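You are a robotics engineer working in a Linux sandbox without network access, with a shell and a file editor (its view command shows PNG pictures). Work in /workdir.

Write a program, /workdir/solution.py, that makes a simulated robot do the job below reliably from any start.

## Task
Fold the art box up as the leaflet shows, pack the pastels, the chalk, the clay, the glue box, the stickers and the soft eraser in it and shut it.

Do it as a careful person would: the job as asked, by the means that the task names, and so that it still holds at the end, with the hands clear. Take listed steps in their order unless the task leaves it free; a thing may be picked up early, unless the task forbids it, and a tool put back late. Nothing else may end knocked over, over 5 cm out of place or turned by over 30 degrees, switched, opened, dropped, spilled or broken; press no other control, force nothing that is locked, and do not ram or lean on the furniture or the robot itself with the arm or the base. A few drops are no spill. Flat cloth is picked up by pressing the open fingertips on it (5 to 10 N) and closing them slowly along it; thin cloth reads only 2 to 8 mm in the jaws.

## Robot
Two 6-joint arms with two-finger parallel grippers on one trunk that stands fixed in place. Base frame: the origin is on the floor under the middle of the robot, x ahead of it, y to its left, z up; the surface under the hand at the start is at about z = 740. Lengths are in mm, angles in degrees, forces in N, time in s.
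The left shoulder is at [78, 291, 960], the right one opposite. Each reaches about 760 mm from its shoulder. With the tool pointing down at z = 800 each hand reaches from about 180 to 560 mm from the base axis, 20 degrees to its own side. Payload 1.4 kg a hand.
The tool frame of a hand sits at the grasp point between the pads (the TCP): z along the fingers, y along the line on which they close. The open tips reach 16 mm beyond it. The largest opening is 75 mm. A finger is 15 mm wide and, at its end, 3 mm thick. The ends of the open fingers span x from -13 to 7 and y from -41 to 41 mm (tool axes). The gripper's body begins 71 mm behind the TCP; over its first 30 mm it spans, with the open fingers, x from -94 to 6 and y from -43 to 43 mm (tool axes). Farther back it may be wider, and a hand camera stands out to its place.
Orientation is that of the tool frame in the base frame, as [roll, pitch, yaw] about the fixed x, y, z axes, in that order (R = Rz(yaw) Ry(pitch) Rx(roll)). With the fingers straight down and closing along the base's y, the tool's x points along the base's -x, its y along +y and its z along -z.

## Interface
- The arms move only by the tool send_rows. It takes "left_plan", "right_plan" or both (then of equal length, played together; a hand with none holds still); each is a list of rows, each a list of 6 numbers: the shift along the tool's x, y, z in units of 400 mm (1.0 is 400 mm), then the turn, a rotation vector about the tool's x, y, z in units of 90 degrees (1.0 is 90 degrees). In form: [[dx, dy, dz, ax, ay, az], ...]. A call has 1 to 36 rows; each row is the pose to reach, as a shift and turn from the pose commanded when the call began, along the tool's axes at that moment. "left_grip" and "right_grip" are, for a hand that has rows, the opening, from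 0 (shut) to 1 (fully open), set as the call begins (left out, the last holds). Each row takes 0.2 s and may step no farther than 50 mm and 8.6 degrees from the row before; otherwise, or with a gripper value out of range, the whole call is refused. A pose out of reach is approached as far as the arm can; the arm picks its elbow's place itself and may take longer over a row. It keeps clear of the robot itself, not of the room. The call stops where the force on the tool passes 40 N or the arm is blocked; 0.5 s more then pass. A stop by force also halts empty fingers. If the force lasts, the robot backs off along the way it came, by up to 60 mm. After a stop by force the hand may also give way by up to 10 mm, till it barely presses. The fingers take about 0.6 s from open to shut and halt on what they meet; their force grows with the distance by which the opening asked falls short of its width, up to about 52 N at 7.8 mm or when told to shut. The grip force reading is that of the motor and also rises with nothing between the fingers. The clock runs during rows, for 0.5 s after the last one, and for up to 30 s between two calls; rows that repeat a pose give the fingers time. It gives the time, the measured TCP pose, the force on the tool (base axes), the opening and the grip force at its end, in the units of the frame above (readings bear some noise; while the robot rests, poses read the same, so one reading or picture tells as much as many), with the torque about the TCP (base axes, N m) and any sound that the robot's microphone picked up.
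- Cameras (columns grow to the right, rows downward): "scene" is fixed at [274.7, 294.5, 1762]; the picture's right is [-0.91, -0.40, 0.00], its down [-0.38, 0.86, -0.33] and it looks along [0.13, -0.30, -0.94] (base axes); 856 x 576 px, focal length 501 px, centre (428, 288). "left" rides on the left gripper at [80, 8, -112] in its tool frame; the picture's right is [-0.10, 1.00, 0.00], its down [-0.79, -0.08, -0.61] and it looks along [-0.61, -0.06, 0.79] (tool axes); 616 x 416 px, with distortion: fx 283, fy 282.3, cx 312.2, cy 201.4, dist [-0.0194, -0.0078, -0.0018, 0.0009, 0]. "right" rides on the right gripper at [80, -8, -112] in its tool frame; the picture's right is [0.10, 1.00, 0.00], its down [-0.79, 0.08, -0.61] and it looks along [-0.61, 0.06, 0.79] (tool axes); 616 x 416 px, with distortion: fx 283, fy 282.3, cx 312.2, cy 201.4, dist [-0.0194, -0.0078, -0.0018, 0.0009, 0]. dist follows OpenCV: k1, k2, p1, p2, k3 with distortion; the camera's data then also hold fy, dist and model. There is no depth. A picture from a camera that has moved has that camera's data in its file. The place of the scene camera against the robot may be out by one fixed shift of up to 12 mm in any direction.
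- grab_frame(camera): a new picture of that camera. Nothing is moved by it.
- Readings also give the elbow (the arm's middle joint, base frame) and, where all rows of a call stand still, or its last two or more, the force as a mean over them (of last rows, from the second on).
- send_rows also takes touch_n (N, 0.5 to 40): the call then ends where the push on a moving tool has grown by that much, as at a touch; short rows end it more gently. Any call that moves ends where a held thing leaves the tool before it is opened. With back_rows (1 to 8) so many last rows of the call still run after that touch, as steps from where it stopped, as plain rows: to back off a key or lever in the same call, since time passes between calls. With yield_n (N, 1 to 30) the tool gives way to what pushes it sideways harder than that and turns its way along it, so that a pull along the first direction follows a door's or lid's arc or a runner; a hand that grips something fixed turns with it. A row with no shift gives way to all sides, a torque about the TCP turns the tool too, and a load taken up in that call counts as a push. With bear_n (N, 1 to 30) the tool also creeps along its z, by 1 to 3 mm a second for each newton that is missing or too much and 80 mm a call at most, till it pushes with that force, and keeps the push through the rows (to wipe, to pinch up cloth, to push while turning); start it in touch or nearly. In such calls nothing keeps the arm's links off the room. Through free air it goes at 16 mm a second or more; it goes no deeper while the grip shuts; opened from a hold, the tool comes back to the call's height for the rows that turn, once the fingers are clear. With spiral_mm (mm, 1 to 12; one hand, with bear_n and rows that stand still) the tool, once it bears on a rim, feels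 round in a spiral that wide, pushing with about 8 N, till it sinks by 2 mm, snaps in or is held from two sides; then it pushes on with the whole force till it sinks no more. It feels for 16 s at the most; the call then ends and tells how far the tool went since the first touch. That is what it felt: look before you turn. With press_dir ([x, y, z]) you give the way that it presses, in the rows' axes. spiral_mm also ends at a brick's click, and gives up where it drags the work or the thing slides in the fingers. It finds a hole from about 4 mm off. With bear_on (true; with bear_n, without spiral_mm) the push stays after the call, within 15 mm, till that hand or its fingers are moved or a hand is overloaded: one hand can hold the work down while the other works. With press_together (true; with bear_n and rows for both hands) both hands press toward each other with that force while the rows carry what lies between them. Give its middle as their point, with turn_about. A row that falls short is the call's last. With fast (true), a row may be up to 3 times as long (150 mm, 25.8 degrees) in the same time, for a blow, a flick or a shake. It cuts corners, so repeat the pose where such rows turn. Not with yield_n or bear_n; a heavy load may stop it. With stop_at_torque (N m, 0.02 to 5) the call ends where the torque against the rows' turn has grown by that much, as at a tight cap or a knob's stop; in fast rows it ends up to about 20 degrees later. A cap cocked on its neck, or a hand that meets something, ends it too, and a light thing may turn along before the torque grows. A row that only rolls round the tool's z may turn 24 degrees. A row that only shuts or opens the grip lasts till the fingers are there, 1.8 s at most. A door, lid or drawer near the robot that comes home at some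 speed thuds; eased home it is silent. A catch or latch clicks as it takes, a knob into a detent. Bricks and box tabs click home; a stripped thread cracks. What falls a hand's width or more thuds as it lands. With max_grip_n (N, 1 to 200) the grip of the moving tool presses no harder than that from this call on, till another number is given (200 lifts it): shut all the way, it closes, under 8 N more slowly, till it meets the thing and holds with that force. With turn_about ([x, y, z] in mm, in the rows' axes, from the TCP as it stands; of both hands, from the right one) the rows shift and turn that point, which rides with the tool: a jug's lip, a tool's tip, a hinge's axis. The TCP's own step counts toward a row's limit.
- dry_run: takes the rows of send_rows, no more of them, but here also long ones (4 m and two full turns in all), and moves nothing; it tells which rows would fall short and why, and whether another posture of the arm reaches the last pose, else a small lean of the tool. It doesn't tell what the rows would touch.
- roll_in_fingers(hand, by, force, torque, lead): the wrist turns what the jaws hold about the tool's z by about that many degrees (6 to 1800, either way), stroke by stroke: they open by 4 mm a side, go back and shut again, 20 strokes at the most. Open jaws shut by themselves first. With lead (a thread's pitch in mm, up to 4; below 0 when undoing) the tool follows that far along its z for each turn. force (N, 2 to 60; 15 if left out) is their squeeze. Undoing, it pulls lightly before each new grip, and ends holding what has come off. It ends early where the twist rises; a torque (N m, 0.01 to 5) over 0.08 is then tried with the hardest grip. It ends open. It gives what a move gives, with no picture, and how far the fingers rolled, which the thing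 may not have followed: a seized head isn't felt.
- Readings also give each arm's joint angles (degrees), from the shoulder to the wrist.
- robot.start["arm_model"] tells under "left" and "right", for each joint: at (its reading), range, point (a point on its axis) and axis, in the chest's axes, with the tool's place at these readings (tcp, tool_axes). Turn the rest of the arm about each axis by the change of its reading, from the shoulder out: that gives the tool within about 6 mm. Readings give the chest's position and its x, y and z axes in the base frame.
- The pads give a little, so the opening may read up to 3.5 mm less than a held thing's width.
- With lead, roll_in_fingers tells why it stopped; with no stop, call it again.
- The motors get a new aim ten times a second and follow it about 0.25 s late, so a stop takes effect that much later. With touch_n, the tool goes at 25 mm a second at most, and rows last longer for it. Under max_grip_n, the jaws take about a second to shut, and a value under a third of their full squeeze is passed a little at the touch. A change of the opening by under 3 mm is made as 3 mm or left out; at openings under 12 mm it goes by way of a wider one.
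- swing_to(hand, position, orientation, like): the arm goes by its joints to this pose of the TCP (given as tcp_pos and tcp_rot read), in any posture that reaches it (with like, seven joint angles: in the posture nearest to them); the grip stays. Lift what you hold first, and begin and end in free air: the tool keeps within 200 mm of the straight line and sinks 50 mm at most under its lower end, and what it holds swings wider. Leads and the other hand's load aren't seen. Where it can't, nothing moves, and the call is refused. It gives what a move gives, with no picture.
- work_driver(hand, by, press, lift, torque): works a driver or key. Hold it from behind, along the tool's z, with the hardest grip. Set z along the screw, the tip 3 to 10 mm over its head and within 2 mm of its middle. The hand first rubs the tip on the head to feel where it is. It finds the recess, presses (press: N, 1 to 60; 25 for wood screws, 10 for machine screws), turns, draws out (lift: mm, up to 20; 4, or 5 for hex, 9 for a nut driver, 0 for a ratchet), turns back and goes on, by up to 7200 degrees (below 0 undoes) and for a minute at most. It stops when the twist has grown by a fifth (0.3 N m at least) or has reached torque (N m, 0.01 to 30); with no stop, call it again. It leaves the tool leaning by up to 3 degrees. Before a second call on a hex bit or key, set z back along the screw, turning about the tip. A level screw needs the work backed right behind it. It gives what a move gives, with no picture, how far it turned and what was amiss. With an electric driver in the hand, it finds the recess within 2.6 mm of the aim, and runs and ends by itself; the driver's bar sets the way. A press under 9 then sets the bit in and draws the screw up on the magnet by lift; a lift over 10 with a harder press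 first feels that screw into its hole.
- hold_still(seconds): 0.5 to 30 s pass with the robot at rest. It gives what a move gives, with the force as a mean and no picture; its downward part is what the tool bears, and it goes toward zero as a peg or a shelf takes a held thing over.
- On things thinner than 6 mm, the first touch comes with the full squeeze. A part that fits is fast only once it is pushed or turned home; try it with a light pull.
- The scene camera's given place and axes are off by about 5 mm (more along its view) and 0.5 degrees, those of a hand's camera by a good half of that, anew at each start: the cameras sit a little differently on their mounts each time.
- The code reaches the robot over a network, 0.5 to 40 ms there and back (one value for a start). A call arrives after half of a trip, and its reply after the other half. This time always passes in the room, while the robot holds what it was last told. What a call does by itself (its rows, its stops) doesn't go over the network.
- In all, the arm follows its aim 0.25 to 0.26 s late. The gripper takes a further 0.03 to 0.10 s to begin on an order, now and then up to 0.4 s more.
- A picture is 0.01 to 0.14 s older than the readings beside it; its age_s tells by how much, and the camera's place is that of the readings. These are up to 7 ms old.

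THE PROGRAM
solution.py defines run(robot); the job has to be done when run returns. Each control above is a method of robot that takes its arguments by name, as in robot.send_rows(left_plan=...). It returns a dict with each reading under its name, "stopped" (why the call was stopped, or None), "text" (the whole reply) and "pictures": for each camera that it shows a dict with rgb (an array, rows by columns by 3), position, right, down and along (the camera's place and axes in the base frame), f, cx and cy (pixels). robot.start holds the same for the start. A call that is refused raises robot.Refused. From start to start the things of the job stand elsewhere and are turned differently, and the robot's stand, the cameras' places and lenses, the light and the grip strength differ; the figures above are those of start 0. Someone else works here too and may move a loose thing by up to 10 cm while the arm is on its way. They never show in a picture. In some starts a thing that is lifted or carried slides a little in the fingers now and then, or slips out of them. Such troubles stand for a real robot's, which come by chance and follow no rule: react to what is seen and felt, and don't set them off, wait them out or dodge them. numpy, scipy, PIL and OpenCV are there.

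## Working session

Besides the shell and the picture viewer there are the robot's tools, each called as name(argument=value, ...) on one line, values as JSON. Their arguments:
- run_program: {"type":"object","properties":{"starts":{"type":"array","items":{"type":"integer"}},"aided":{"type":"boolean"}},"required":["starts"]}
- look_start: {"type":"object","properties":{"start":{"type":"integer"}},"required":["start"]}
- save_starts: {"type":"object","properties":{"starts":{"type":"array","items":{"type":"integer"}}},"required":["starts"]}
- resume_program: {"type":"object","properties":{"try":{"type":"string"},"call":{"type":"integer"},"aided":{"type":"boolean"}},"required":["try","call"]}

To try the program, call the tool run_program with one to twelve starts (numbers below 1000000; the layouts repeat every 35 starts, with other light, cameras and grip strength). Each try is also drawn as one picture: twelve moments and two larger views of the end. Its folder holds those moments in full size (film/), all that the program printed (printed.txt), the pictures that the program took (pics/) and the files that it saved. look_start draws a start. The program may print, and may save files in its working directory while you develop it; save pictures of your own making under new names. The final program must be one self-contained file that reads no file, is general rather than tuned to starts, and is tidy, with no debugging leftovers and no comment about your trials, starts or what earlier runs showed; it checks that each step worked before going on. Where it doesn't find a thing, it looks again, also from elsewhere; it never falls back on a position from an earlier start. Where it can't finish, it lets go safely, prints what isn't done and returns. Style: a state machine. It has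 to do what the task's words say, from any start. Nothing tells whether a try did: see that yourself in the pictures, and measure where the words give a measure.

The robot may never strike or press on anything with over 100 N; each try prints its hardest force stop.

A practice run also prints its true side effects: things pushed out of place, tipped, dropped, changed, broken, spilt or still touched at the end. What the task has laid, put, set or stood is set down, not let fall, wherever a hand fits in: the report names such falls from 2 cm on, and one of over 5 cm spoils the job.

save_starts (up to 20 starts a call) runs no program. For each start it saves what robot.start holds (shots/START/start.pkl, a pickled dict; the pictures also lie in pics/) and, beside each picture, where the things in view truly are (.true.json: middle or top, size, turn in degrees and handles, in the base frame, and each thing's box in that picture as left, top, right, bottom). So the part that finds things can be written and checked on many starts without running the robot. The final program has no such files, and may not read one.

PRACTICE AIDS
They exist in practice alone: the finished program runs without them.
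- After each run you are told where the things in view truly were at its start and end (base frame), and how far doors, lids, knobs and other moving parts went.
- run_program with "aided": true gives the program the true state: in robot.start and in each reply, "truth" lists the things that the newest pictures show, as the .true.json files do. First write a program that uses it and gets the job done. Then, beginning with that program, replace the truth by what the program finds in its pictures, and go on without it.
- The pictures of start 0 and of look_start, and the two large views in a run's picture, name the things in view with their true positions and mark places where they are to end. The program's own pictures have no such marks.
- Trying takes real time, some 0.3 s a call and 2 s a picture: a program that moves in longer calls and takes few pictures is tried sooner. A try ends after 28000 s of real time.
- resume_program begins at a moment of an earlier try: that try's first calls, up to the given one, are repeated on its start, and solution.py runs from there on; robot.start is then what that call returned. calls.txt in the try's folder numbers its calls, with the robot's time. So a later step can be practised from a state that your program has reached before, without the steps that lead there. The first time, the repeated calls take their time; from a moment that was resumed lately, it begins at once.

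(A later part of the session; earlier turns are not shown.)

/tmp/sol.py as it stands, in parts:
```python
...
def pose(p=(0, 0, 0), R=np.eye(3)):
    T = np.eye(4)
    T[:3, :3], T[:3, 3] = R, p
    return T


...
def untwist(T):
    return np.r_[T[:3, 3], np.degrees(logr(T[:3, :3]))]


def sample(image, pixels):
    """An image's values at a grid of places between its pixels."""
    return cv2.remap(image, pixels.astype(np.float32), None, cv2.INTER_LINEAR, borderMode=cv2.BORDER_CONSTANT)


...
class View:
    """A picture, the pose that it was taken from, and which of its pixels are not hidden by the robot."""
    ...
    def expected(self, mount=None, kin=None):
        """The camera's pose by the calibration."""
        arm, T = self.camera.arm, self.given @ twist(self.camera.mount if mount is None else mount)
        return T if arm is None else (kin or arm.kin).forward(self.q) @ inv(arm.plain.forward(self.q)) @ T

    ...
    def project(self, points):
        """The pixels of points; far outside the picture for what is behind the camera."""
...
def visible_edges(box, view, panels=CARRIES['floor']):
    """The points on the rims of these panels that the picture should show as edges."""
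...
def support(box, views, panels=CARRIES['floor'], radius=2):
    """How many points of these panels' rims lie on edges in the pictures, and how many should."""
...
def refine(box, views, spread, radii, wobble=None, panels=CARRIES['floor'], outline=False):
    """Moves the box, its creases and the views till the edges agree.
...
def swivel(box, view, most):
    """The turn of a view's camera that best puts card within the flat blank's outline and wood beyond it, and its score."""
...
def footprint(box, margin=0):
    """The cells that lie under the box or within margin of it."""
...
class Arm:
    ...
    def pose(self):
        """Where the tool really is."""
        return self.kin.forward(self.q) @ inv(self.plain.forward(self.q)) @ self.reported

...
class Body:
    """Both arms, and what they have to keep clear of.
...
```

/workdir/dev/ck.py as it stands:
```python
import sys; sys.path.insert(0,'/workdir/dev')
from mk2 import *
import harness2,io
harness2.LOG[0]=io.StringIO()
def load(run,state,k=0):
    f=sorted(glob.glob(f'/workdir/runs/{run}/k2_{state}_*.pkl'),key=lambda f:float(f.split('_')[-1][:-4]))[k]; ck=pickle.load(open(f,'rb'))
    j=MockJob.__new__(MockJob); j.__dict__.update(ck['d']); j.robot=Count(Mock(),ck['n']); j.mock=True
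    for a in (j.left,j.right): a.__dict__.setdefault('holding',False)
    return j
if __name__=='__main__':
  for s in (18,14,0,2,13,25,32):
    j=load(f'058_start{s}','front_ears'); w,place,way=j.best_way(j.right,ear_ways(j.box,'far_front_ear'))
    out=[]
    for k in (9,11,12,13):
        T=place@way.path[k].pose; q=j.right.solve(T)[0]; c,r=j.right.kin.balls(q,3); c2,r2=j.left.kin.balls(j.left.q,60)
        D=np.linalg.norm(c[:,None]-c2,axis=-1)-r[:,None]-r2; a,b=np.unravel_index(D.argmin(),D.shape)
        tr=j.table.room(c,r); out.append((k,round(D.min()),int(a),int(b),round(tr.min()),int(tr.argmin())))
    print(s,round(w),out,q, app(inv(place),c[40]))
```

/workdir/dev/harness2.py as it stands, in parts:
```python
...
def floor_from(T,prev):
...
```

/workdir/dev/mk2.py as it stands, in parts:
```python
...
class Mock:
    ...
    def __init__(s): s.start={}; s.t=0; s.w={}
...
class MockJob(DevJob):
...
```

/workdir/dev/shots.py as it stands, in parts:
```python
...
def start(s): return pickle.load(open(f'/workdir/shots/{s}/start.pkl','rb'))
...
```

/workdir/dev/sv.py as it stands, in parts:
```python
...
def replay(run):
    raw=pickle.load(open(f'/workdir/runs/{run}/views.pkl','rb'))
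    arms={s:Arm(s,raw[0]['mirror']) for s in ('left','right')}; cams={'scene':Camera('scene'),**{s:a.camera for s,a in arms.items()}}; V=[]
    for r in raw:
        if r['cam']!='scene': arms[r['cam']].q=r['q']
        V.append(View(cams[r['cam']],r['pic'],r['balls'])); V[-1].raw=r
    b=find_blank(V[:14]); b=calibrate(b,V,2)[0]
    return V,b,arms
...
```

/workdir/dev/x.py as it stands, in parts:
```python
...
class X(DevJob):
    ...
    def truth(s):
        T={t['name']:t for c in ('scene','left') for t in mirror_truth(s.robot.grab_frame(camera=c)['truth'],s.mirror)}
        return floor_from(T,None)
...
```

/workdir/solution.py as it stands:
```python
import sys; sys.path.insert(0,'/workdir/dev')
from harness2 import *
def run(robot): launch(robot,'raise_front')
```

View /tmp/a.png

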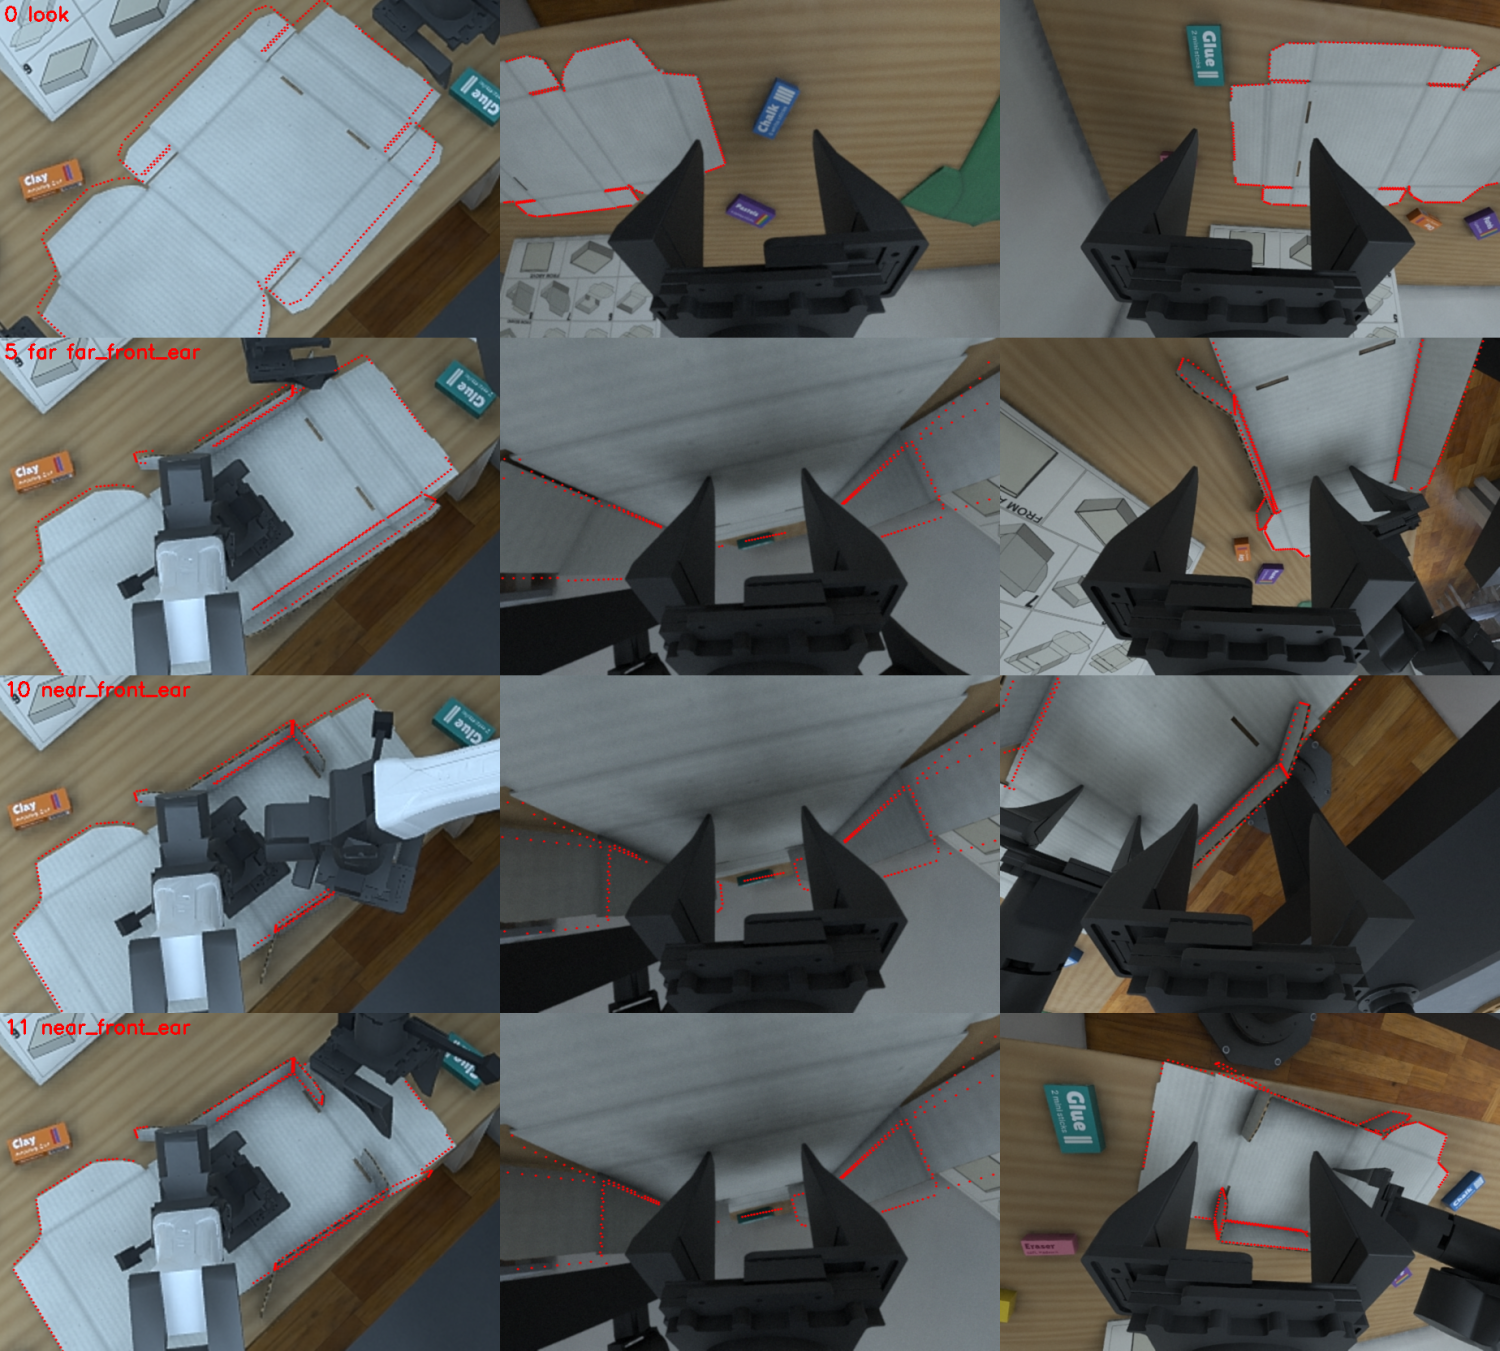

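```bash
cd /workdir/dev; cat sv.py; cat > p_.py <<'E'
from sv import *
import ck
j=ck.load('060_start33','plan_work'); print(j.scene.mount, j.scene.wood)
for r in ('060_start3','060_start0','060_start10'): print(ck.load(r,'plan_work').scene.mount)
E
python3 p_.py
```

```text
"""sv.py RUN: replays the survey's pictures"""
from ck import *
def replay(run):
    raw=pickle.load(open(f'/workdir/runs/{run}/views.pkl','rb'))
    arms={s:Arm(s,raw[0]['mirror']) for s in ('left','right')}; cams={'scene':Camera('scene'),**{s:a.camera for s,a in arms.items()}}; V=[]
    for r in raw:
        if r['cam']!='scene': arms[r['cam']].q=r['q']
        V.append(View(cams[r['cam']],r['pic'],r['balls'])); V[-1].raw=r
    b=find_blank(V[:14]); b=calibrate(b,V,2)[0]
    return V,b,arms
def sheet(V,extra=None,cols=4,out='/tmp/a.png'):
    ims=[]
    for k,v in enumerate(V):
        im=np.ascontiguousarray(v.raw['pic']['rgb'][:,:,::-1]); im[v.free<.5]//=2
        if extra: extra(v,im)
        im=cv2.resize(im,(462,312),interpolation=cv2.INTER_AREA); cv2.putText(im,str(k),(5,20),0,.7,(0,0,255),2); ims.append(im)
    while len(ims)%cols: ims.append(ims[0]*0)
    cv2.imwrite(out,np.vstack([np.hstack(ims[i:i+cols]) for i in range(0,len(ims),cols)]))
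[0. 0. 0. 0. 0. 0.] [ 0.2 -0.5]
[ 2.8 -4.9 10.6  0.   0.   0.1]
[-2.  -1.9 19.8 -0.2 -0.3 -0.2]
[ 3.3  1.  11.5 -0.4 -0.1  0.5]
```

```bash
cd /workdir/dev; cat > p_.py <<'E'
from sv import *
V,b,arms=replay('060_start33')
for k,v in enumerate(V):
    if v.camera.arm: continue
    for doubt in (10,6,3,2,1):
        v.pose=v.expected(); S,sc=swivel(b,v,doubt); v.pose=v.pose@S
        fit=refine(b,[v],{},(20,14,9,6,4,2,2),np.repeat([20,3],3),outline=True)
        print(k,doubt,untwist(S)[3:],round(sc),untwist(inv(v.given)@v.pose),np.round(support(b,[v],radius=1)))
def ex(v,im):
    for p in visible_edges(b,v).pixels: cv2.circle(im,tuple(p.astype(int)),1,(0,0,255),-1)
S=[v for v in V if not v.camera.arm]; v=S[0]
im=np.ascontiguousarray(v.raw['pic']['rgb'][:,:,::-1]); ex(v,im)
cv2.imwrite('/tmp/a.png',np.vstack([im,cv2.cvtColor((v.card*255).astype(np.uint8),cv2.COLOR_GRAY2BGR)]))
print([ (v.camera.name, v.camera.wood.round(3).tolist()) for v in V[:3]])
E
python3 p_.py
```

```text
2 10 [ 8.3 -3.3  0. ] -5 [-0.1  0.1  0.   8.3 -3.4  0. ] [  0. 139.]
2 6 [ 3.  0. -3.] -2 [-2.4  2.8 -1.   1.4 -1.1 -1.7] [ 82. 275.]
2 3 [ 2.5  0.  -0.5] 3 [-1.8  2.7 -0.1  1.  -1.5 -1.6] [ 88. 271.]
2 2 [ 2.  -0.3  0. ] -4 [-1.2  1.9 -0.2  1.  -1.6 -1.6] [ 88. 271.]
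2 1 [ 1.  -1.   0.5] -29 [-0.1  0.4 -0.4  0.9 -1.6 -1.5] [ 88. 271.]
7 10 [ 8.3 -3.3  0. ] -7 [-1.7 -0.8 -0.1  8.8 -4.4  0.2] [ 17. 172.]
7 6 [ 5.  2. -4.] -7 [-2.7  2.8 -1.8  3.3  0.8 -2. ] [ 83. 328.]
7 3 [ 3.   0.5 -0.5] -15 [-2.1  2.9 -0.9  1.4 -1.1 -1.7] [ 84. 363.]
7 2 [ 2.  -0.3  0. ] -25 [-1.2  1.9 -0.2  1.  -1.6 -1.6] [ 90. 363.]
7 1 [ 1.  -1.   0.5] -55 [-0.1  0.4 -0.5  0.9 -1.6 -1.5] [ 90. 363.]
10 10 [ -3.3 -10.   -5. ] -21 [ 5.5 -1.9 -2.2 -1.7 -7.1 -5.9] [ 40. 335.]
10 6 [-1. -4. -2.] -24 [-0.7  1.2 -0.8 -1.8 -4.3 -1.1] [ 84. 326.]
10 3 [ 3.   0.5 -0.5] -27 [-2.1  2.9 -1.   1.4 -1.1 -1.7] [ 84. 363.]
10 2 [ 1.7 -1.  -0.7] -30 [-0.4  1.3 -0.5  0.9 -1.6 -1.6] [ 90. 363.]
10 1 [ 1.  -1.   0.5] -54 [-0.   0.4 -0.5  0.9 -1.6 -1.5] [ 90. 363.]
13 10 [8.3 0.  1.7] -6 [-0.4  8.9  0.7  3.9 -1.8 -4.2] [ 39. 337.]
13 6 [ 5.  2. -4.] -7 [-2.6  2.7 -1.7  3.4  0.9 -2. ] [ 79. 315.]
13 3 [ 3.   0.5 -0.5] -7 [-2.2  2.9 -1.   1.4 -1.1 -1.6] [ 83. 363.]
13 2 [ 2.  -0.3  0. ] -18 [-1.2  1.9 -0.5  1.  -1.6 -1.5] [ 89. 358.]
13 1 [ 1.  -1.   0.5] -51 [-0.1  0.4 -0.6  0.9 -1.6 -1.5] [ 89. 358.]
[('left', [0.12099999934434891, -0.2540000081062317]), ('right', [0.12800000607967377, -0.2669999897480011]), ('scene', [0.22599999606609344, -0.4779999852180481])]
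```

View /tmp/a.png

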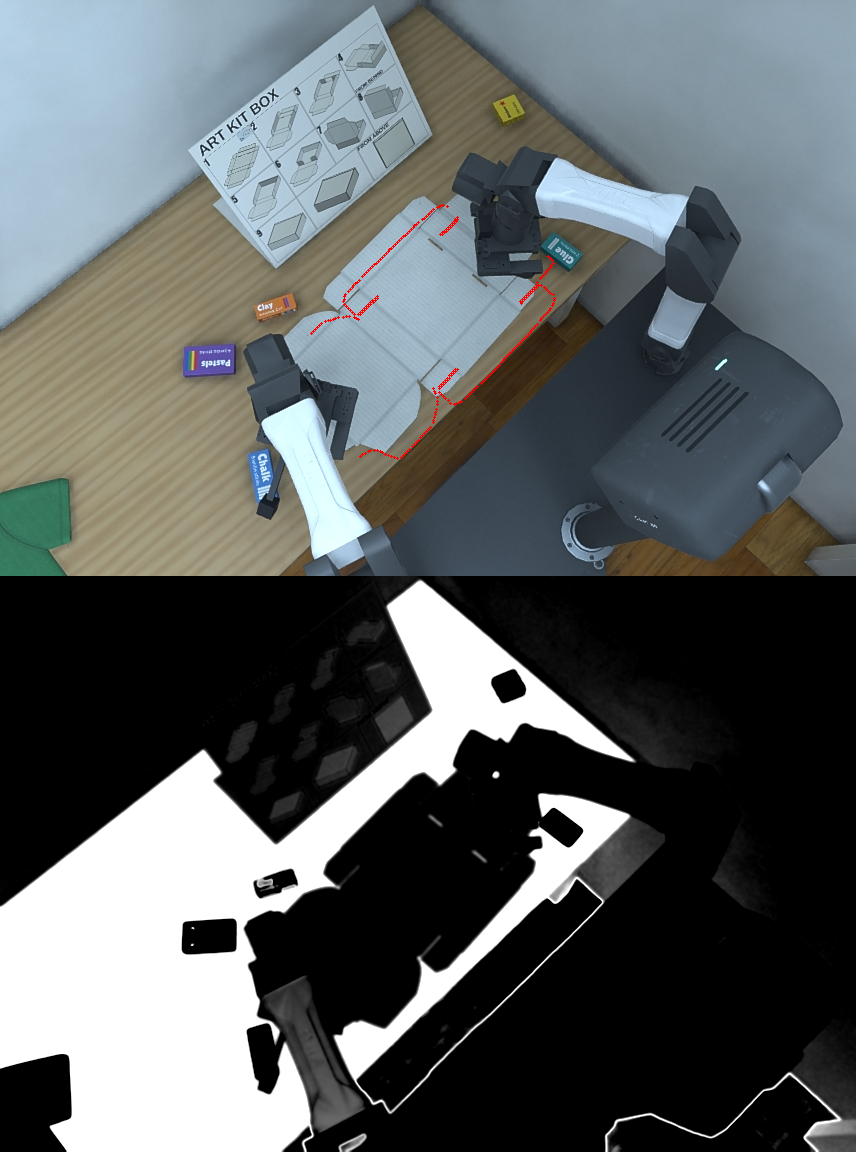

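save_starts(starts=[1000,1001,1002,1003,1004,1005,1006,1007,1008,1009,1010,1011,1012,1013,1014,1015,1016,1017,1018,1019])

```text
shots/1000: start.pkl, pics/000_scene.true.json, pics/000_right.true.json, pics/000_left.true.json
shots/1001: start.pkl, pics/000_scene.true.json, pics/000_right.true.json, pics/000_left.true.json
shots/1002: start.pkl, pics/000_scene.true.json, pics/000_right.true.json, pics/000_left.true.json
shots/1003: start.pkl, pics/000_scene.true.json, pics/000_right.true.json, pics/000_left.true.json
shots/1004: start.pkl, pics/000_scene.true.json, pics/000_right.true.json, pics/000_left.true.json
shots/1005: start.pkl, pics/000_scene.true.json, pics/000_right.true.json, pics/000_left.true.json
shots/1006: start.pkl, pics/000_scene.true.json, pics/000_right.true.json, pics/000_left.true.json
shots/1007: start.pkl, pics/000_scene.true.json, pics/000_right.true.json, pics/000_left.true.json
shots/1008: start.pkl, pics/000_scene.true.json, pics/000_right.true.json, pics/000_left.true.json
shots/1009: start.pkl, pics/000_scene.true.json, pics/000_right.true.json, pics/000_left.true.json
shots/1010: start.pkl, pics/000_scene.true.json, pics/000_right.true.json, pics/000_left.true.json
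shots/1011: start.pkl, pics/000_scene.true.json, pics/000_right.true.json, pics/000_left.true.json
shots/1012: start.pkl, pics/000_scene.true.json, pics/000_right.true.json, pics/000_left.true.json
shots/1013: start.pkl, pics/000_scene.true.json, pics/000_right.true.json, pics/000_left.true.json
shots/1014: start.pkl, pics/000_scene.true.json, pics/000_right.true.json, pics/000_left.true.json
shots/1015: start.pkl, pics/000_scene.true.json, pics/000_right.true.json, pics/000_left.true.json
shots/1016: start.pkl, pics/000_scene.true.json, pics/000_right.true.json, pics/000_left.true.json
shots/1017: start.pkl, pics/000_scene.true.json, pics/000_right.true.json, pics/000_left.true.json
shots/1018: start.pkl, pics/000_scene.true.json, pics/000_right.true.json, pics/000_left.true.json
shots/1019: start.pkl, pics/000_scene.true.json, pics/000_right.true.json, pics/000_left.true.json
```

```bash
cd /workdir/dev; cat shots.py; ls ../shots | tr '\n' ' '; ls ../shots/1000 ../shots/1000/*
```

```text
import pickle,json
def start(s): return pickle.load(open(f'/workdir/shots/{s}/start.pkl','rb'))
def truth(s):
    T={}
    for c in ('scene','left','right'):
        t=json.load(open(f'/workdir/shots/{s}/pics/000_{c}.true.json'))
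        for x in (t if isinstance(t,list) else t['things']): T[x['name']]=x
    return T
0 1 10 1000 1001 1002 1003 1004 1005 1006 1007 1008 1009 1010 1011 1012 1013 1014 1015 1016 1017 1018 1019 11 12 13 14 15 16 17 18 19 2 20 21 22 23 24 25 26 27 28 29 3 30 31 32 33 34 4 5 6 7 8 9 ../shots/1000/start.pkl

../shots/1000:
pics
start.pkl

../shots/1000/pics:
000_left.json
000_left.png
000_left.true.json
000_right.json
000_right.png
000_right.true.json
000_scene.json
000_scene.png
000_scene.true.json
```

```bash
cd /workdir/dev; cat > cast.py <<'E'
from mk2 import *
def views(n):
    m=Mock(); m.start=shots.start(n); T=shots.truth(n); j=MockJob.__new__(MockJob); j.mock=True; Body.__init__(j,m)
    box=Box(floor_from(T,None))
    balls=[np.concatenate(p) for p in zip(*[a.kin.balls(a.q,a.opening) for a in (j.left,j.right)])]
    return [View(c,m.start['pictures'][c.name],balls) for c in (j.scene,j.left.camera,j.right.camera)],box,T
if __name__=='__main__':
  R=[]
  for n in list(range(35))+list(range(1000,1020)):
    V,box,T=views(n); inner=~ndimage.binary_dilation(~footprint(box),iterations=6); ring=footprint(box,70)&~footprint(box,25)&(GRID[...,0]>360)
    for v in V:
        out=[]
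        for m in (ring,inner):
            px=v.project(np.c_[GRID[m],np.full(m.sum(),740)])[None]; ok=sample(v.free,px)[0]>.9
            out.append(np.median(sample(v.hue.astype(np.float32),px)[0][ok],0)+v.camera.wood if ok.sum()>60 else np.full(2,np.nan))
        R.append(np.r_[out[0],out[1]-out[0],v.camera.wood-out[0]])
        if not np.abs(R[-1][4:]).max()<.04: print(n,v.camera.name,R[-1].round(2).tolist())
  R=np.array(R); np.set_printoptions(precision=2); print(np.nanpercentile(R,[0,2,50,98,100],axis=0))
  print([ (n,n%35,np.round(shots.truth(n)['art box']['centre'][:2]).tolist(),np.round(shots.truth(n%35)['art box']['centre'][:2]).tolist()) for n in range(1000,1004)])
E
python3 cast.py
```

```text
7 right [0.15000000596046448, -0.23999999463558197, -0.1599999964237213, 0.23999999463558197, 0.019999999552965164, -0.05000000074505806]
8 left [0.07000000029802322, -0.10000000149011612, -0.05999999865889549, 0.05999999865889549, 0.14000000059604645, -0.23999999463558197]
21 left [0.019999999552965164, -0.11999999731779099, -0.019999999552965164, 0.05000000074505806, 0.18000000715255737, -0.25]
28 right [0.1599999964237213, -0.12999999523162842, -0.11999999731779099, 0.07000000029802322, 0.07999999821186066, -0.25]
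33 scene [0.05999999865889549, -0.20000000298023224, -0.20000000298023224, 0.2800000011920929, 0.17000000178813934, -0.27000001072883606]
1008 right [0.20999999344348907, -0.3199999928474426, -0.18000000715255737, 0.25, 0.029999999329447746, -0.05000000074505806]
1013 right [0.09000000357627869, -0.23999999463558197, -0.18000000715255737, 0.25, 0.019999999552965164, -0.05000000074505806]
1019 right [0.1899999976158142, -0.30000001192092896, -0.1899999976158142, 0.23000000417232513, 0.009999999776482582, -0.05999999865889549]
[[ 0.02 -0.44 -0.24  0.05 -0.02 -0.27]
 [ 0.1  -0.42 -0.22  0.23 -0.01 -0.19]
 [ 0.21 -0.34 -0.2   0.3   0.   -0.  ]
 [ 0.27 -0.21 -0.16  0.32  0.07  0.02]
 [ 0.29 -0.1  -0.02  0.35  0.18  0.02]]
[(1000, 20, [421.0, -136.0], [421.0, -136.0]), (1001, 21, [521.0, -101.0], [521.0, -101.0]), (1002, 22, [367.0, -99.0], [367.0, -99.0]), (1003, 23, [450.0, -146.0], [450.0, -146.0])]
```

```bash
cd /workdir; wc -l src/*.py; ls dev; ls runs | tail -20
```

```text
   121 src/a_math.py
   123 src/b_arm.py
    92 src/c_box.py
   116 src/d_view.py
   232 src/e_track.py
   203 src/e_where.py
   237 src/f_body.py
   293 src/h_moves.py
   146 src/i_survey.py
   389 src/j_work.py
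   417 src/k_job.py
  2369 total
__pycache__
all.py
base.py
build.py
c1.py
cast.py
ck.py
coll.py
core.py
e1.py
e2.py
e3.py
e4.py
e5.py
e6.py
e7.py
ed.py
fake.py
geo.py
harness.py
harness2.py
job.py
l.sh
lib.py
log.txt
map.py
mk.py
mk2.py
mock.py
mot.py
ov.py
p1.py
p_.py
q1.py
q2.py
q3.py
q4.py
q5.py
rec.py
save.sh
shots.py
show.py
sv.py
t.sh
t1.py
t10.py
t11.py
t12.py
t13.py
t14.py
t15.py
t16.py
t2.py
t3.py
t4.py
t5.py
t6.py
t7.py
t8.py
t9.py
top.py
top2.py
usex.sh
v1.py
v10.py
v11.py
v12.py
v13.py
v14.py
v2.py
v3.py
v4.py
v5.py
v6.py
v7.py
v8.py
v9.py
x.py
057_start1
058_start0
058_start13
058_start14
058_start18
058_start2
058_start22
058_start25
058_start3
058_start30
058_start32
058_start5
058_start6
059_start10
059_start14
059_start3
060_start0
060_start10
060_start3
060_start33
```

```bash
cd /workdir; cat src/a_math.py src/b_arm.py src/c_box.py
```

```text
"""Folds the art box from its flat blank, packs six things in it and shuts it.

Lengths are in mm, angles in degrees and forces in N. A pose is a 4 x 4 matrix.
"""
import contextlib
import copy
import functools
import itertools
import math
import re
from collections import Counter, namedtuple

import cv2
import numpy as np
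from scipy import ndimage, optimize
from scipy.spatial.transform import Rotation

# ---------------------------------------------------------------- geometry

DOWN = np.array([0.0, 0.0, -1.0])


def sin(angle):
    return np.sin(np.radians(angle))


def cos(angle):
    return np.cos(np.radians(angle))


def unit(v):
    v = np.asarray(v, float)
    return v / np.linalg.norm(v, axis=-1, keepdims=True)


def rotv(v):
    """The rotation matrix of a rotation vector in radians."""
    return cv2.Rodrigues(np.asarray(v, float))[0]


def logr(R):
    return Rotation.from_matrix(R).as_rotvec()


def Rx(angle):
    return rotv([math.radians(angle), 0, 0])


def Ry(angle):
    return rotv([0, math.radians(angle), 0])


def Rz(angle):
    return rotv([0, 0, math.radians(angle)])


def pose(p=(0, 0, 0), R=np.eye(3)):
    T = np.eye(4)
    T[:3, :3], T[:3, 3] = R, p
    return T


def inv(T):
    return pose(-T[:3, :3].T @ T[:3, 3], T[:3, :3].T)


def app(T, points):
    return np.asarray(points, float) @ T[:3, :3].T + T[:3, 3]


def up(T, height):
    return pose([0, 0, height]) @ T


def about(point, R):
    """The motion that turns by R about a point."""
    return pose(point, R) @ pose(-np.asarray(point, float))


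def aim(z, x):
    """The orientation with this z axis and its x axis as near as can be to x."""
    z = unit(z)
    x = unit(np.asarray(x, float) - z * np.dot(x, z))
    return np.c_[x, np.cross(z, x), z]


def blend(A, B, part):
    return pose(A[:3, 3] + part * (B[:3, 3] - A[:3, 3]), A[:3, :3] @ rotv(part * logr(A[:3, :3].T @ B[:3, :3])))


def gap(A, B):
    """The distance and the angle between two poses."""
    trace = np.trace(A[:3, :3].T @ B[:3, :3])
    return np.array([np.linalg.norm(A[:3, 3] - B[:3, 3]), math.degrees(math.acos(np.clip((trace - 1) / 2, -1, 1)))])


def bearing(v):
    return math.degrees(math.atan2(v[1], v[0]))


def yaw_of(T):
    return bearing(T[:, 0])


def wrap(angle, period=360):
    return (angle + period / 2) % period - period / 2


def outside(outline, points):
    """How far each point lies outside a convex outline; below 0 inside it."""
    sides = np.roll(outline, -1, 0) - outline
    rel = points[..., None, :2] - outline
    turns = sides[:, 0] * rel[..., 1] - sides[:, 1] * rel[..., 0]
    inside = (turns >= 0).all(-1) | (turns <= 0).all(-1)
    along = np.clip((rel * sides).sum(-1) / (sides * sides).sum(1), 0, 1)
    nearest = np.linalg.norm(rel - along[..., None] * sides, axis=-1).min(-1)
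    return np.where(inside, -nearest, nearest)


def rectangle(length, width):
    return np.array([(-1, -1), (1, -1), (1, 1), (-1, 1)]) * [length / 2, width / 2]


# ---------------------------------------------------------------- the arms

JOINTS = [0, 1, 3, 4, 5, 6]  # where the six joints stand among the seven readings
LIMITS = np.array([[-148, 173], [-88, 118], [2, 175], [-88, 88], [2, 178], [-118, 118.0]])
STIFFNESS = np.array([80, 80, 80, 10, 10, 10.0])  # N m per radian
FLEX = np.array([0.06, 0.06, 0.06, 0.6, 0.6, 0.6])  # degrees per N m that the readings do not show
HOME, LEAN = np.array([10, 25, 90, 65, 90, 10.0]), -0.7
SHOULDER, UPPER_ARM, FOREARM, WRIST_LINK, FOREARM_BEND = 20.0, 264.0, 252.2, 74.1, 13.76
WRIST = np.array([-44.1, 0, -166.2])  # the wrist's centre in the tool frame
TIP = np.array([0, 0, 14.0])  # the fingertips in the tool frame
TRUNK = np.array([[-110, -455, 825.0], [155, 455, 890.0]])  # the slab that carries both arms
FINGER_BALLS = 28


def tip_at(point, R, offset=TIP):
    """The tool pose that puts a point of the tool at a point in the room."""
    return pose(np.asarray(point, float) - R @ np.asarray(offset, float), R)


def sag(q):
    """By how much the arm's weight bends each joint beyond its reading."""
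    _, q2, q3, q4, q5, _ = np.moveaxis(q, -1, 0)
    wrist = sin(q2 + q3 + q4) * (1.02 + 0.45 * sin(q5))
    elbow = wrist + 4.94 * sin(q2 + q3 - FOREARM_BEND)
    torques = 0 * q2, elbow + 8.41 * sin(q2), elbow, wrist, -0.45 * cos(q2 + q3 + q4) * cos(q5), 0 * q2
    return np.stack(torques, -1) * FLEX


class Kinematics:
    """One arm in closed form. Every method also takes stacks of postures or poses.

    Without errors it is the arm as its readings have it. The errors are six offsets of the joints, how far the tool
    then lies from its reading in the posture HOME, and how the whole arm leans about x and y.
    """

    def __init__(self, side, errors=None):
        self.side, self.sign, self.errors = side, 1 if side == 'right' else -1, errors
        self.base, self.stand = np.array([60, -300.0 * self.sign, 960]), np.eye(4)
        if errors is not None:
            read, bent = Kinematics(side).forward(HOME)[:3, 3], self.forward(HOME)[:3, 3]
            self.stand = pose(read + errors[6:9], Rx(errors[9]) @ Ry(errors[10] + LEAN)) @ pose(-bent)

    def bend(self, q):
        """What the joints' true angles have over their readings."""
        return 0 if self.errors is None else self.errors[:6] + sag(q) - sag(HOME)

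    def chain(self, q):
        """The tool's pose, a point on each joint's axis and the axes."""
        q1, q2, q3, q4, q5, q6 = np.moveaxis((q + self.bend(q))[..., None], -2, 0)
        upward = np.zeros_like(q1) + [0, 0, 1.0]
        out = cos(q1) * [1, 0, 0] + self.sign * sin(q1) * [0, 1, 0]
        across = np.cross(upward, out)

        def way(pitch):
            return out * sin(pitch) + upward * cos(pitch)

        shoulder = self.base + SHOULDER * out
        elbow = shoulder + UPPER_ARM * way(q2)
        forearm = elbow + FOREARM * way(q2 + q3 - FOREARM_BEND)
        link, swivel = way(q2 + q3 + q4), way(q2 + q3 + q4 + 90)
        wrist = forearm + WRIST_LINK * link
        z = link * sin(q5) + self.sign * across * cos(q5)
        x = swivel * cos(q6) + self.sign * np.cross(z, swivel) * sin(q6)
        T = np.zeros(z.shape[:-1] + (4, 4))
        T[..., :3, :3] = np.stack([x, np.cross(z, x), z], -1)
        T[..., :3, 3] = wrist - T[..., :3, :3] @ WRIST
        T[..., 3, 3] = 1
        points = np.stack([self.base + 0 * out, shoulder, elbow, forearm, wrist, wrist], -2)
        axes = np.stack([self.sign * upward, across, across, across, self.sign * swivel, self.sign * z], -2)
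        return self.stand @ T, app(self.stand, points), axes @ self.stand[:3, :3].T

    def forward(self, q):
        return self.chain(q)[0]

    def inverse(self, T):
        """The joint angles for a tool pose and their least distance from a limit; below 0 it is out of reach."""
        T = inv(self.stand) @ T
        wx, wy, wz = np.moveaxis(T[..., :3, :3] @ WRIST + T[..., :3, 3] - self.base, -1, 0)
        q1 = np.arctan2(wy, wx)
        c, s = np.cos(q1), np.sin(q1)
        (x0, x1, x2), (z0, z1, z2) = [(c * T[..., 0, k] + s * T[..., 1, k], c * T[..., 1, k] - s * T[..., 0, k],
                                       T[..., 2, k]) for k in (0, 2)]
        pitch = np.arctan2(z0, z2) % (2 * np.pi)
        cp, sp = np.cos(pitch), np.sin(pitch)
        reach, height = np.hypot(wx, wy) - SHOULDER - WRIST_LINK * sp, wz - WRIST_LINK * cp
        span = np.hypot(reach, height)
        bend = np.arccos(np.clip((span ** 2 - UPPER_ARM ** 2 - FOREARM ** 2) / (2 * UPPER_ARM * FOREARM), -1, 1))
        q2 = np.arctan2(reach, height) - np.arctan2(FOREARM * np.sin(bend), UPPER_ARM + FOREARM * np.cos(bend))
        q3 = bend + math.radians(FOREARM_BEND)
        q5 = np.arccos(np.clip(self.sign * z1, -1, 1))
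        q6 = np.arctan2(self.sign * (x1 * (z2 * cp + z0 * sp) - z1 * (x0 * sp + x2 * cp)), x0 * cp - x2 * sp)
        q = np.degrees(np.stack([self.sign * q1, q2, q3, pitch - q2 - q3, q5, q6], -1))
        q = q - self.bend(q)
        slack = np.minimum(q - LIMITS[:, 0], LIMITS[:, 1] - q).min(-1)
        return q, np.minimum(slack, (UPPER_ARM + FOREARM - 4 - span) / 2)

    def hand(self, opening):
        """Balls (x, y, z, radius) that fill the hand, in the tool frame; the fingers come first."""
        layers = ((10, (-5, 3), 3), (0, (-13, 1), 4.5), (-15, (-24, -12, 0), 6.5),
                  (-32, (-36, -19, -3), 10), (-50, (-50, -29, -8), 14), (-61, (-80,), 11))
        balls = [(x, side * (opening / 2 + r), z, r) for side in (-1, 1) for z, xs, r in layers for x in xs]
        balls += [(x, y, -84, 20) for x in (-76, -44, -12) for y in (-26, 0, 26)]
        balls += [(-44, 0, z, 36) for z in (-125, -160, -185)]
        balls += [(x, -self.sign * y, z, r) for x, y, z, r in ((80, 8, -112, 19), (45, 5, -118, 9), (15, 2, -124, 9))]
        return np.array(balls, float)

    def balls(self, q, opening):
        """The centres of the balls that fill the hand and the arm, and their radii; the last one is the shoulder."""
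        T, points, axes = self.chain(q)
        hand = self.hand(0)
        spread = np.multiply.outer(opening, (np.arange(len(hand)) < FINGER_BALLS)[:, None] * np.sign(hand[:, :3]) * [0, 0.5, 0])
        _, _, elbow, forearm, wrist, _ = np.moveaxis(points, -2, 0)
        shoulder, back = points[..., 1, :], -self.sign * axes[..., 4, :]
        over = unit(np.cross(forearm - elbow, axes[..., 2, :]))
        links = [(forearm + (elbow - forearm) * part + over * rise, r) for part, rise, r in
                 ((0, 0, 42), (0.2, 12, 36), (0.4, 24, 36), (0.6, 36, 38), (0.8, 48, 42), (1, 20, 55))]
        links += [(wrist + back * 55, 38), (forearm + back * 45, 34)]
        links += [(elbow + (shoulder - elbow) * part, 46) for part in (0.3, 0.55, 0.8)] + [(points[..., 0, :], 62)]
        centres = (hand[:, :3] + spread) @ np.swapaxes(T[..., :3, :3], -1, -2) + T[..., None, :3, 3]
        centres = np.concatenate([centres, np.stack([p for p, _ in links], -2)], -2)
        return centres, np.r_[hand[:, 3], [r for _, r in links]]


# ---------------------------------------------------------------- the box

TABLE, CARD = 740.0, 2.8
Panel = namedtuple('Panel', 'parent hinge heading outline')


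def strip(length, width, end_width=None):
    end_width = end_width or width
    return np.array([(0, -width / 2), (length, -end_width / 2), (length, end_width / 2), (0, width / 2)])


def flipped(outline):
    return outline[::-1] * [1, -1]


EAR = np.array([(0, -23.2), (59.9, -23.2), (59.9, 14.5), (39.9, 24.5), (0, 24.5)])
WING = np.array([(0, -75.5), (12.9, -71.8), (27.9, -56.4), (44.6, -26.8), (44.6, 57.8), (0, 75.3)])

# The box's frame lies in the middle of its floor, x across the box and y toward the lid. A panel's frame lies in
# the middle of its crease, u away from the crease, v along it and n toward the inside. Hinge and heading place the
# crease on the parent. The near side is the one toward the robot.
PANELS = {
    'floor': Panel(None, (0, 0), 0, rectangle(203, 173.2)),
    'far': Panel('floor', (101.5, 0), 0, strip(52.8, 166.4)),
    'near': Panel('floor', (-101.5, 0), 180, strip(52.8, 166.4)),
    'far_front_ear': Panel('far', (26.4, -83.2), -90, EAR),
    'far_back_ear': Panel('far', (26.4, 83.2), 90, flipped(EAR)),
    'near_front_ear': Panel('near', (26.4, 83.2), 90, flipped(EAR)),
    'near_back_ear': Panel('near', (26.4, -83.2), -90, EAR),
    'front': Panel('floor', (0, -86.6), -90, strip(53.1, 203)),
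    'top': Panel('front', (53.1, 0), 0, strip(6.8, 198)),
    'inner': Panel('top', (6.8, 0), 0, strip(50.1, 197.2, 191.4)),
    'back': Panel('floor', (0, 86.6), 90, strip(53.1, 203)),
    'lid': Panel('back', (53.1, 0), 0, strip(163.1, 194.2)),
    'flap': Panel('lid', (163.1, 0), 0, strip(45, 184.4, 160.6)),
    'far_wing': Panel('lid', (81.5, -97.1), -90, WING),
    'near_wing': Panel('lid', (81.5, 97.1), 90, flipped(WING)),
}


class Box:
    """Where the box's floor is and how far each crease is folded."""

    def __init__(self, floor, angles=()):
        self.floor = floor
        self.angles = {**dict.fromkeys(list(PANELS)[1:], 0.0), **dict(angles)}
        self.frames = {'floor': floor}

    def but(self, floor=None, **angles):
        return Box(self.floor if floor is None else floor, {**self.angles, **angles})

    def __getitem__(self, name):
        """The pose of a panel."""
        if name not in self.frames:
            panel = PANELS[name]
            self.frames[name] = self[panel.parent] @ pose([*panel.hinge, 0], Rz(panel.heading) @ Ry(-self.angles[name]))
        return self.frames[name]

    def corners(self, name):
        outline = PANELS[name].outline
        return app(self[name], np.c_[outline, np.zeros(len(outline))])

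    def room(self, centres, radii, skip=(), touching=()):
        """The distance of each ball from the nearest panel, up to 40 mm; the panels in touching leave the fingers out."""
        room = np.full(centres.shape[:-1], 40.0)
        radii = np.broadcast_to(radii, room.shape)
        for name, panel in PANELS.items():
            if name not in skip:
                local = app(inv(self[name]), centres)
                low, high = panel.outline.min(0), panel.outline.max(0)
                near = np.linalg.norm(local - np.clip(local, [*low, 0], [*high, 0]), axis=-1) - radii < 40
                near[..., :FINGER_BALLS] &= name not in touching
                local = local[near]
                distance = np.hypot(np.maximum(outside(panel.outline, local), 0), local[:, 2])
                room[near] = np.minimum(room[near], distance - radii[near] - CARD / 2)
        return room


def on_table(x, y, yaw):
    """The pose of the box's floor lying on the table."""
    return pose([x, y, TABLE + CARD / 2], Rz(yaw))


def pinch(u, v, slant, camera):
    """A grip in a panel's frame: the fingertips at (u, v), the hand leaning from u toward v by slant.

    The hand's camera is on the side of v with camera = 1 and on the other with -1.
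    """
    c, s = cos(slant), sin(slant)
    return tip_at([u, v, 0], aim([-c, -s, 0], [-s * camera, c * camera, 0]))
```

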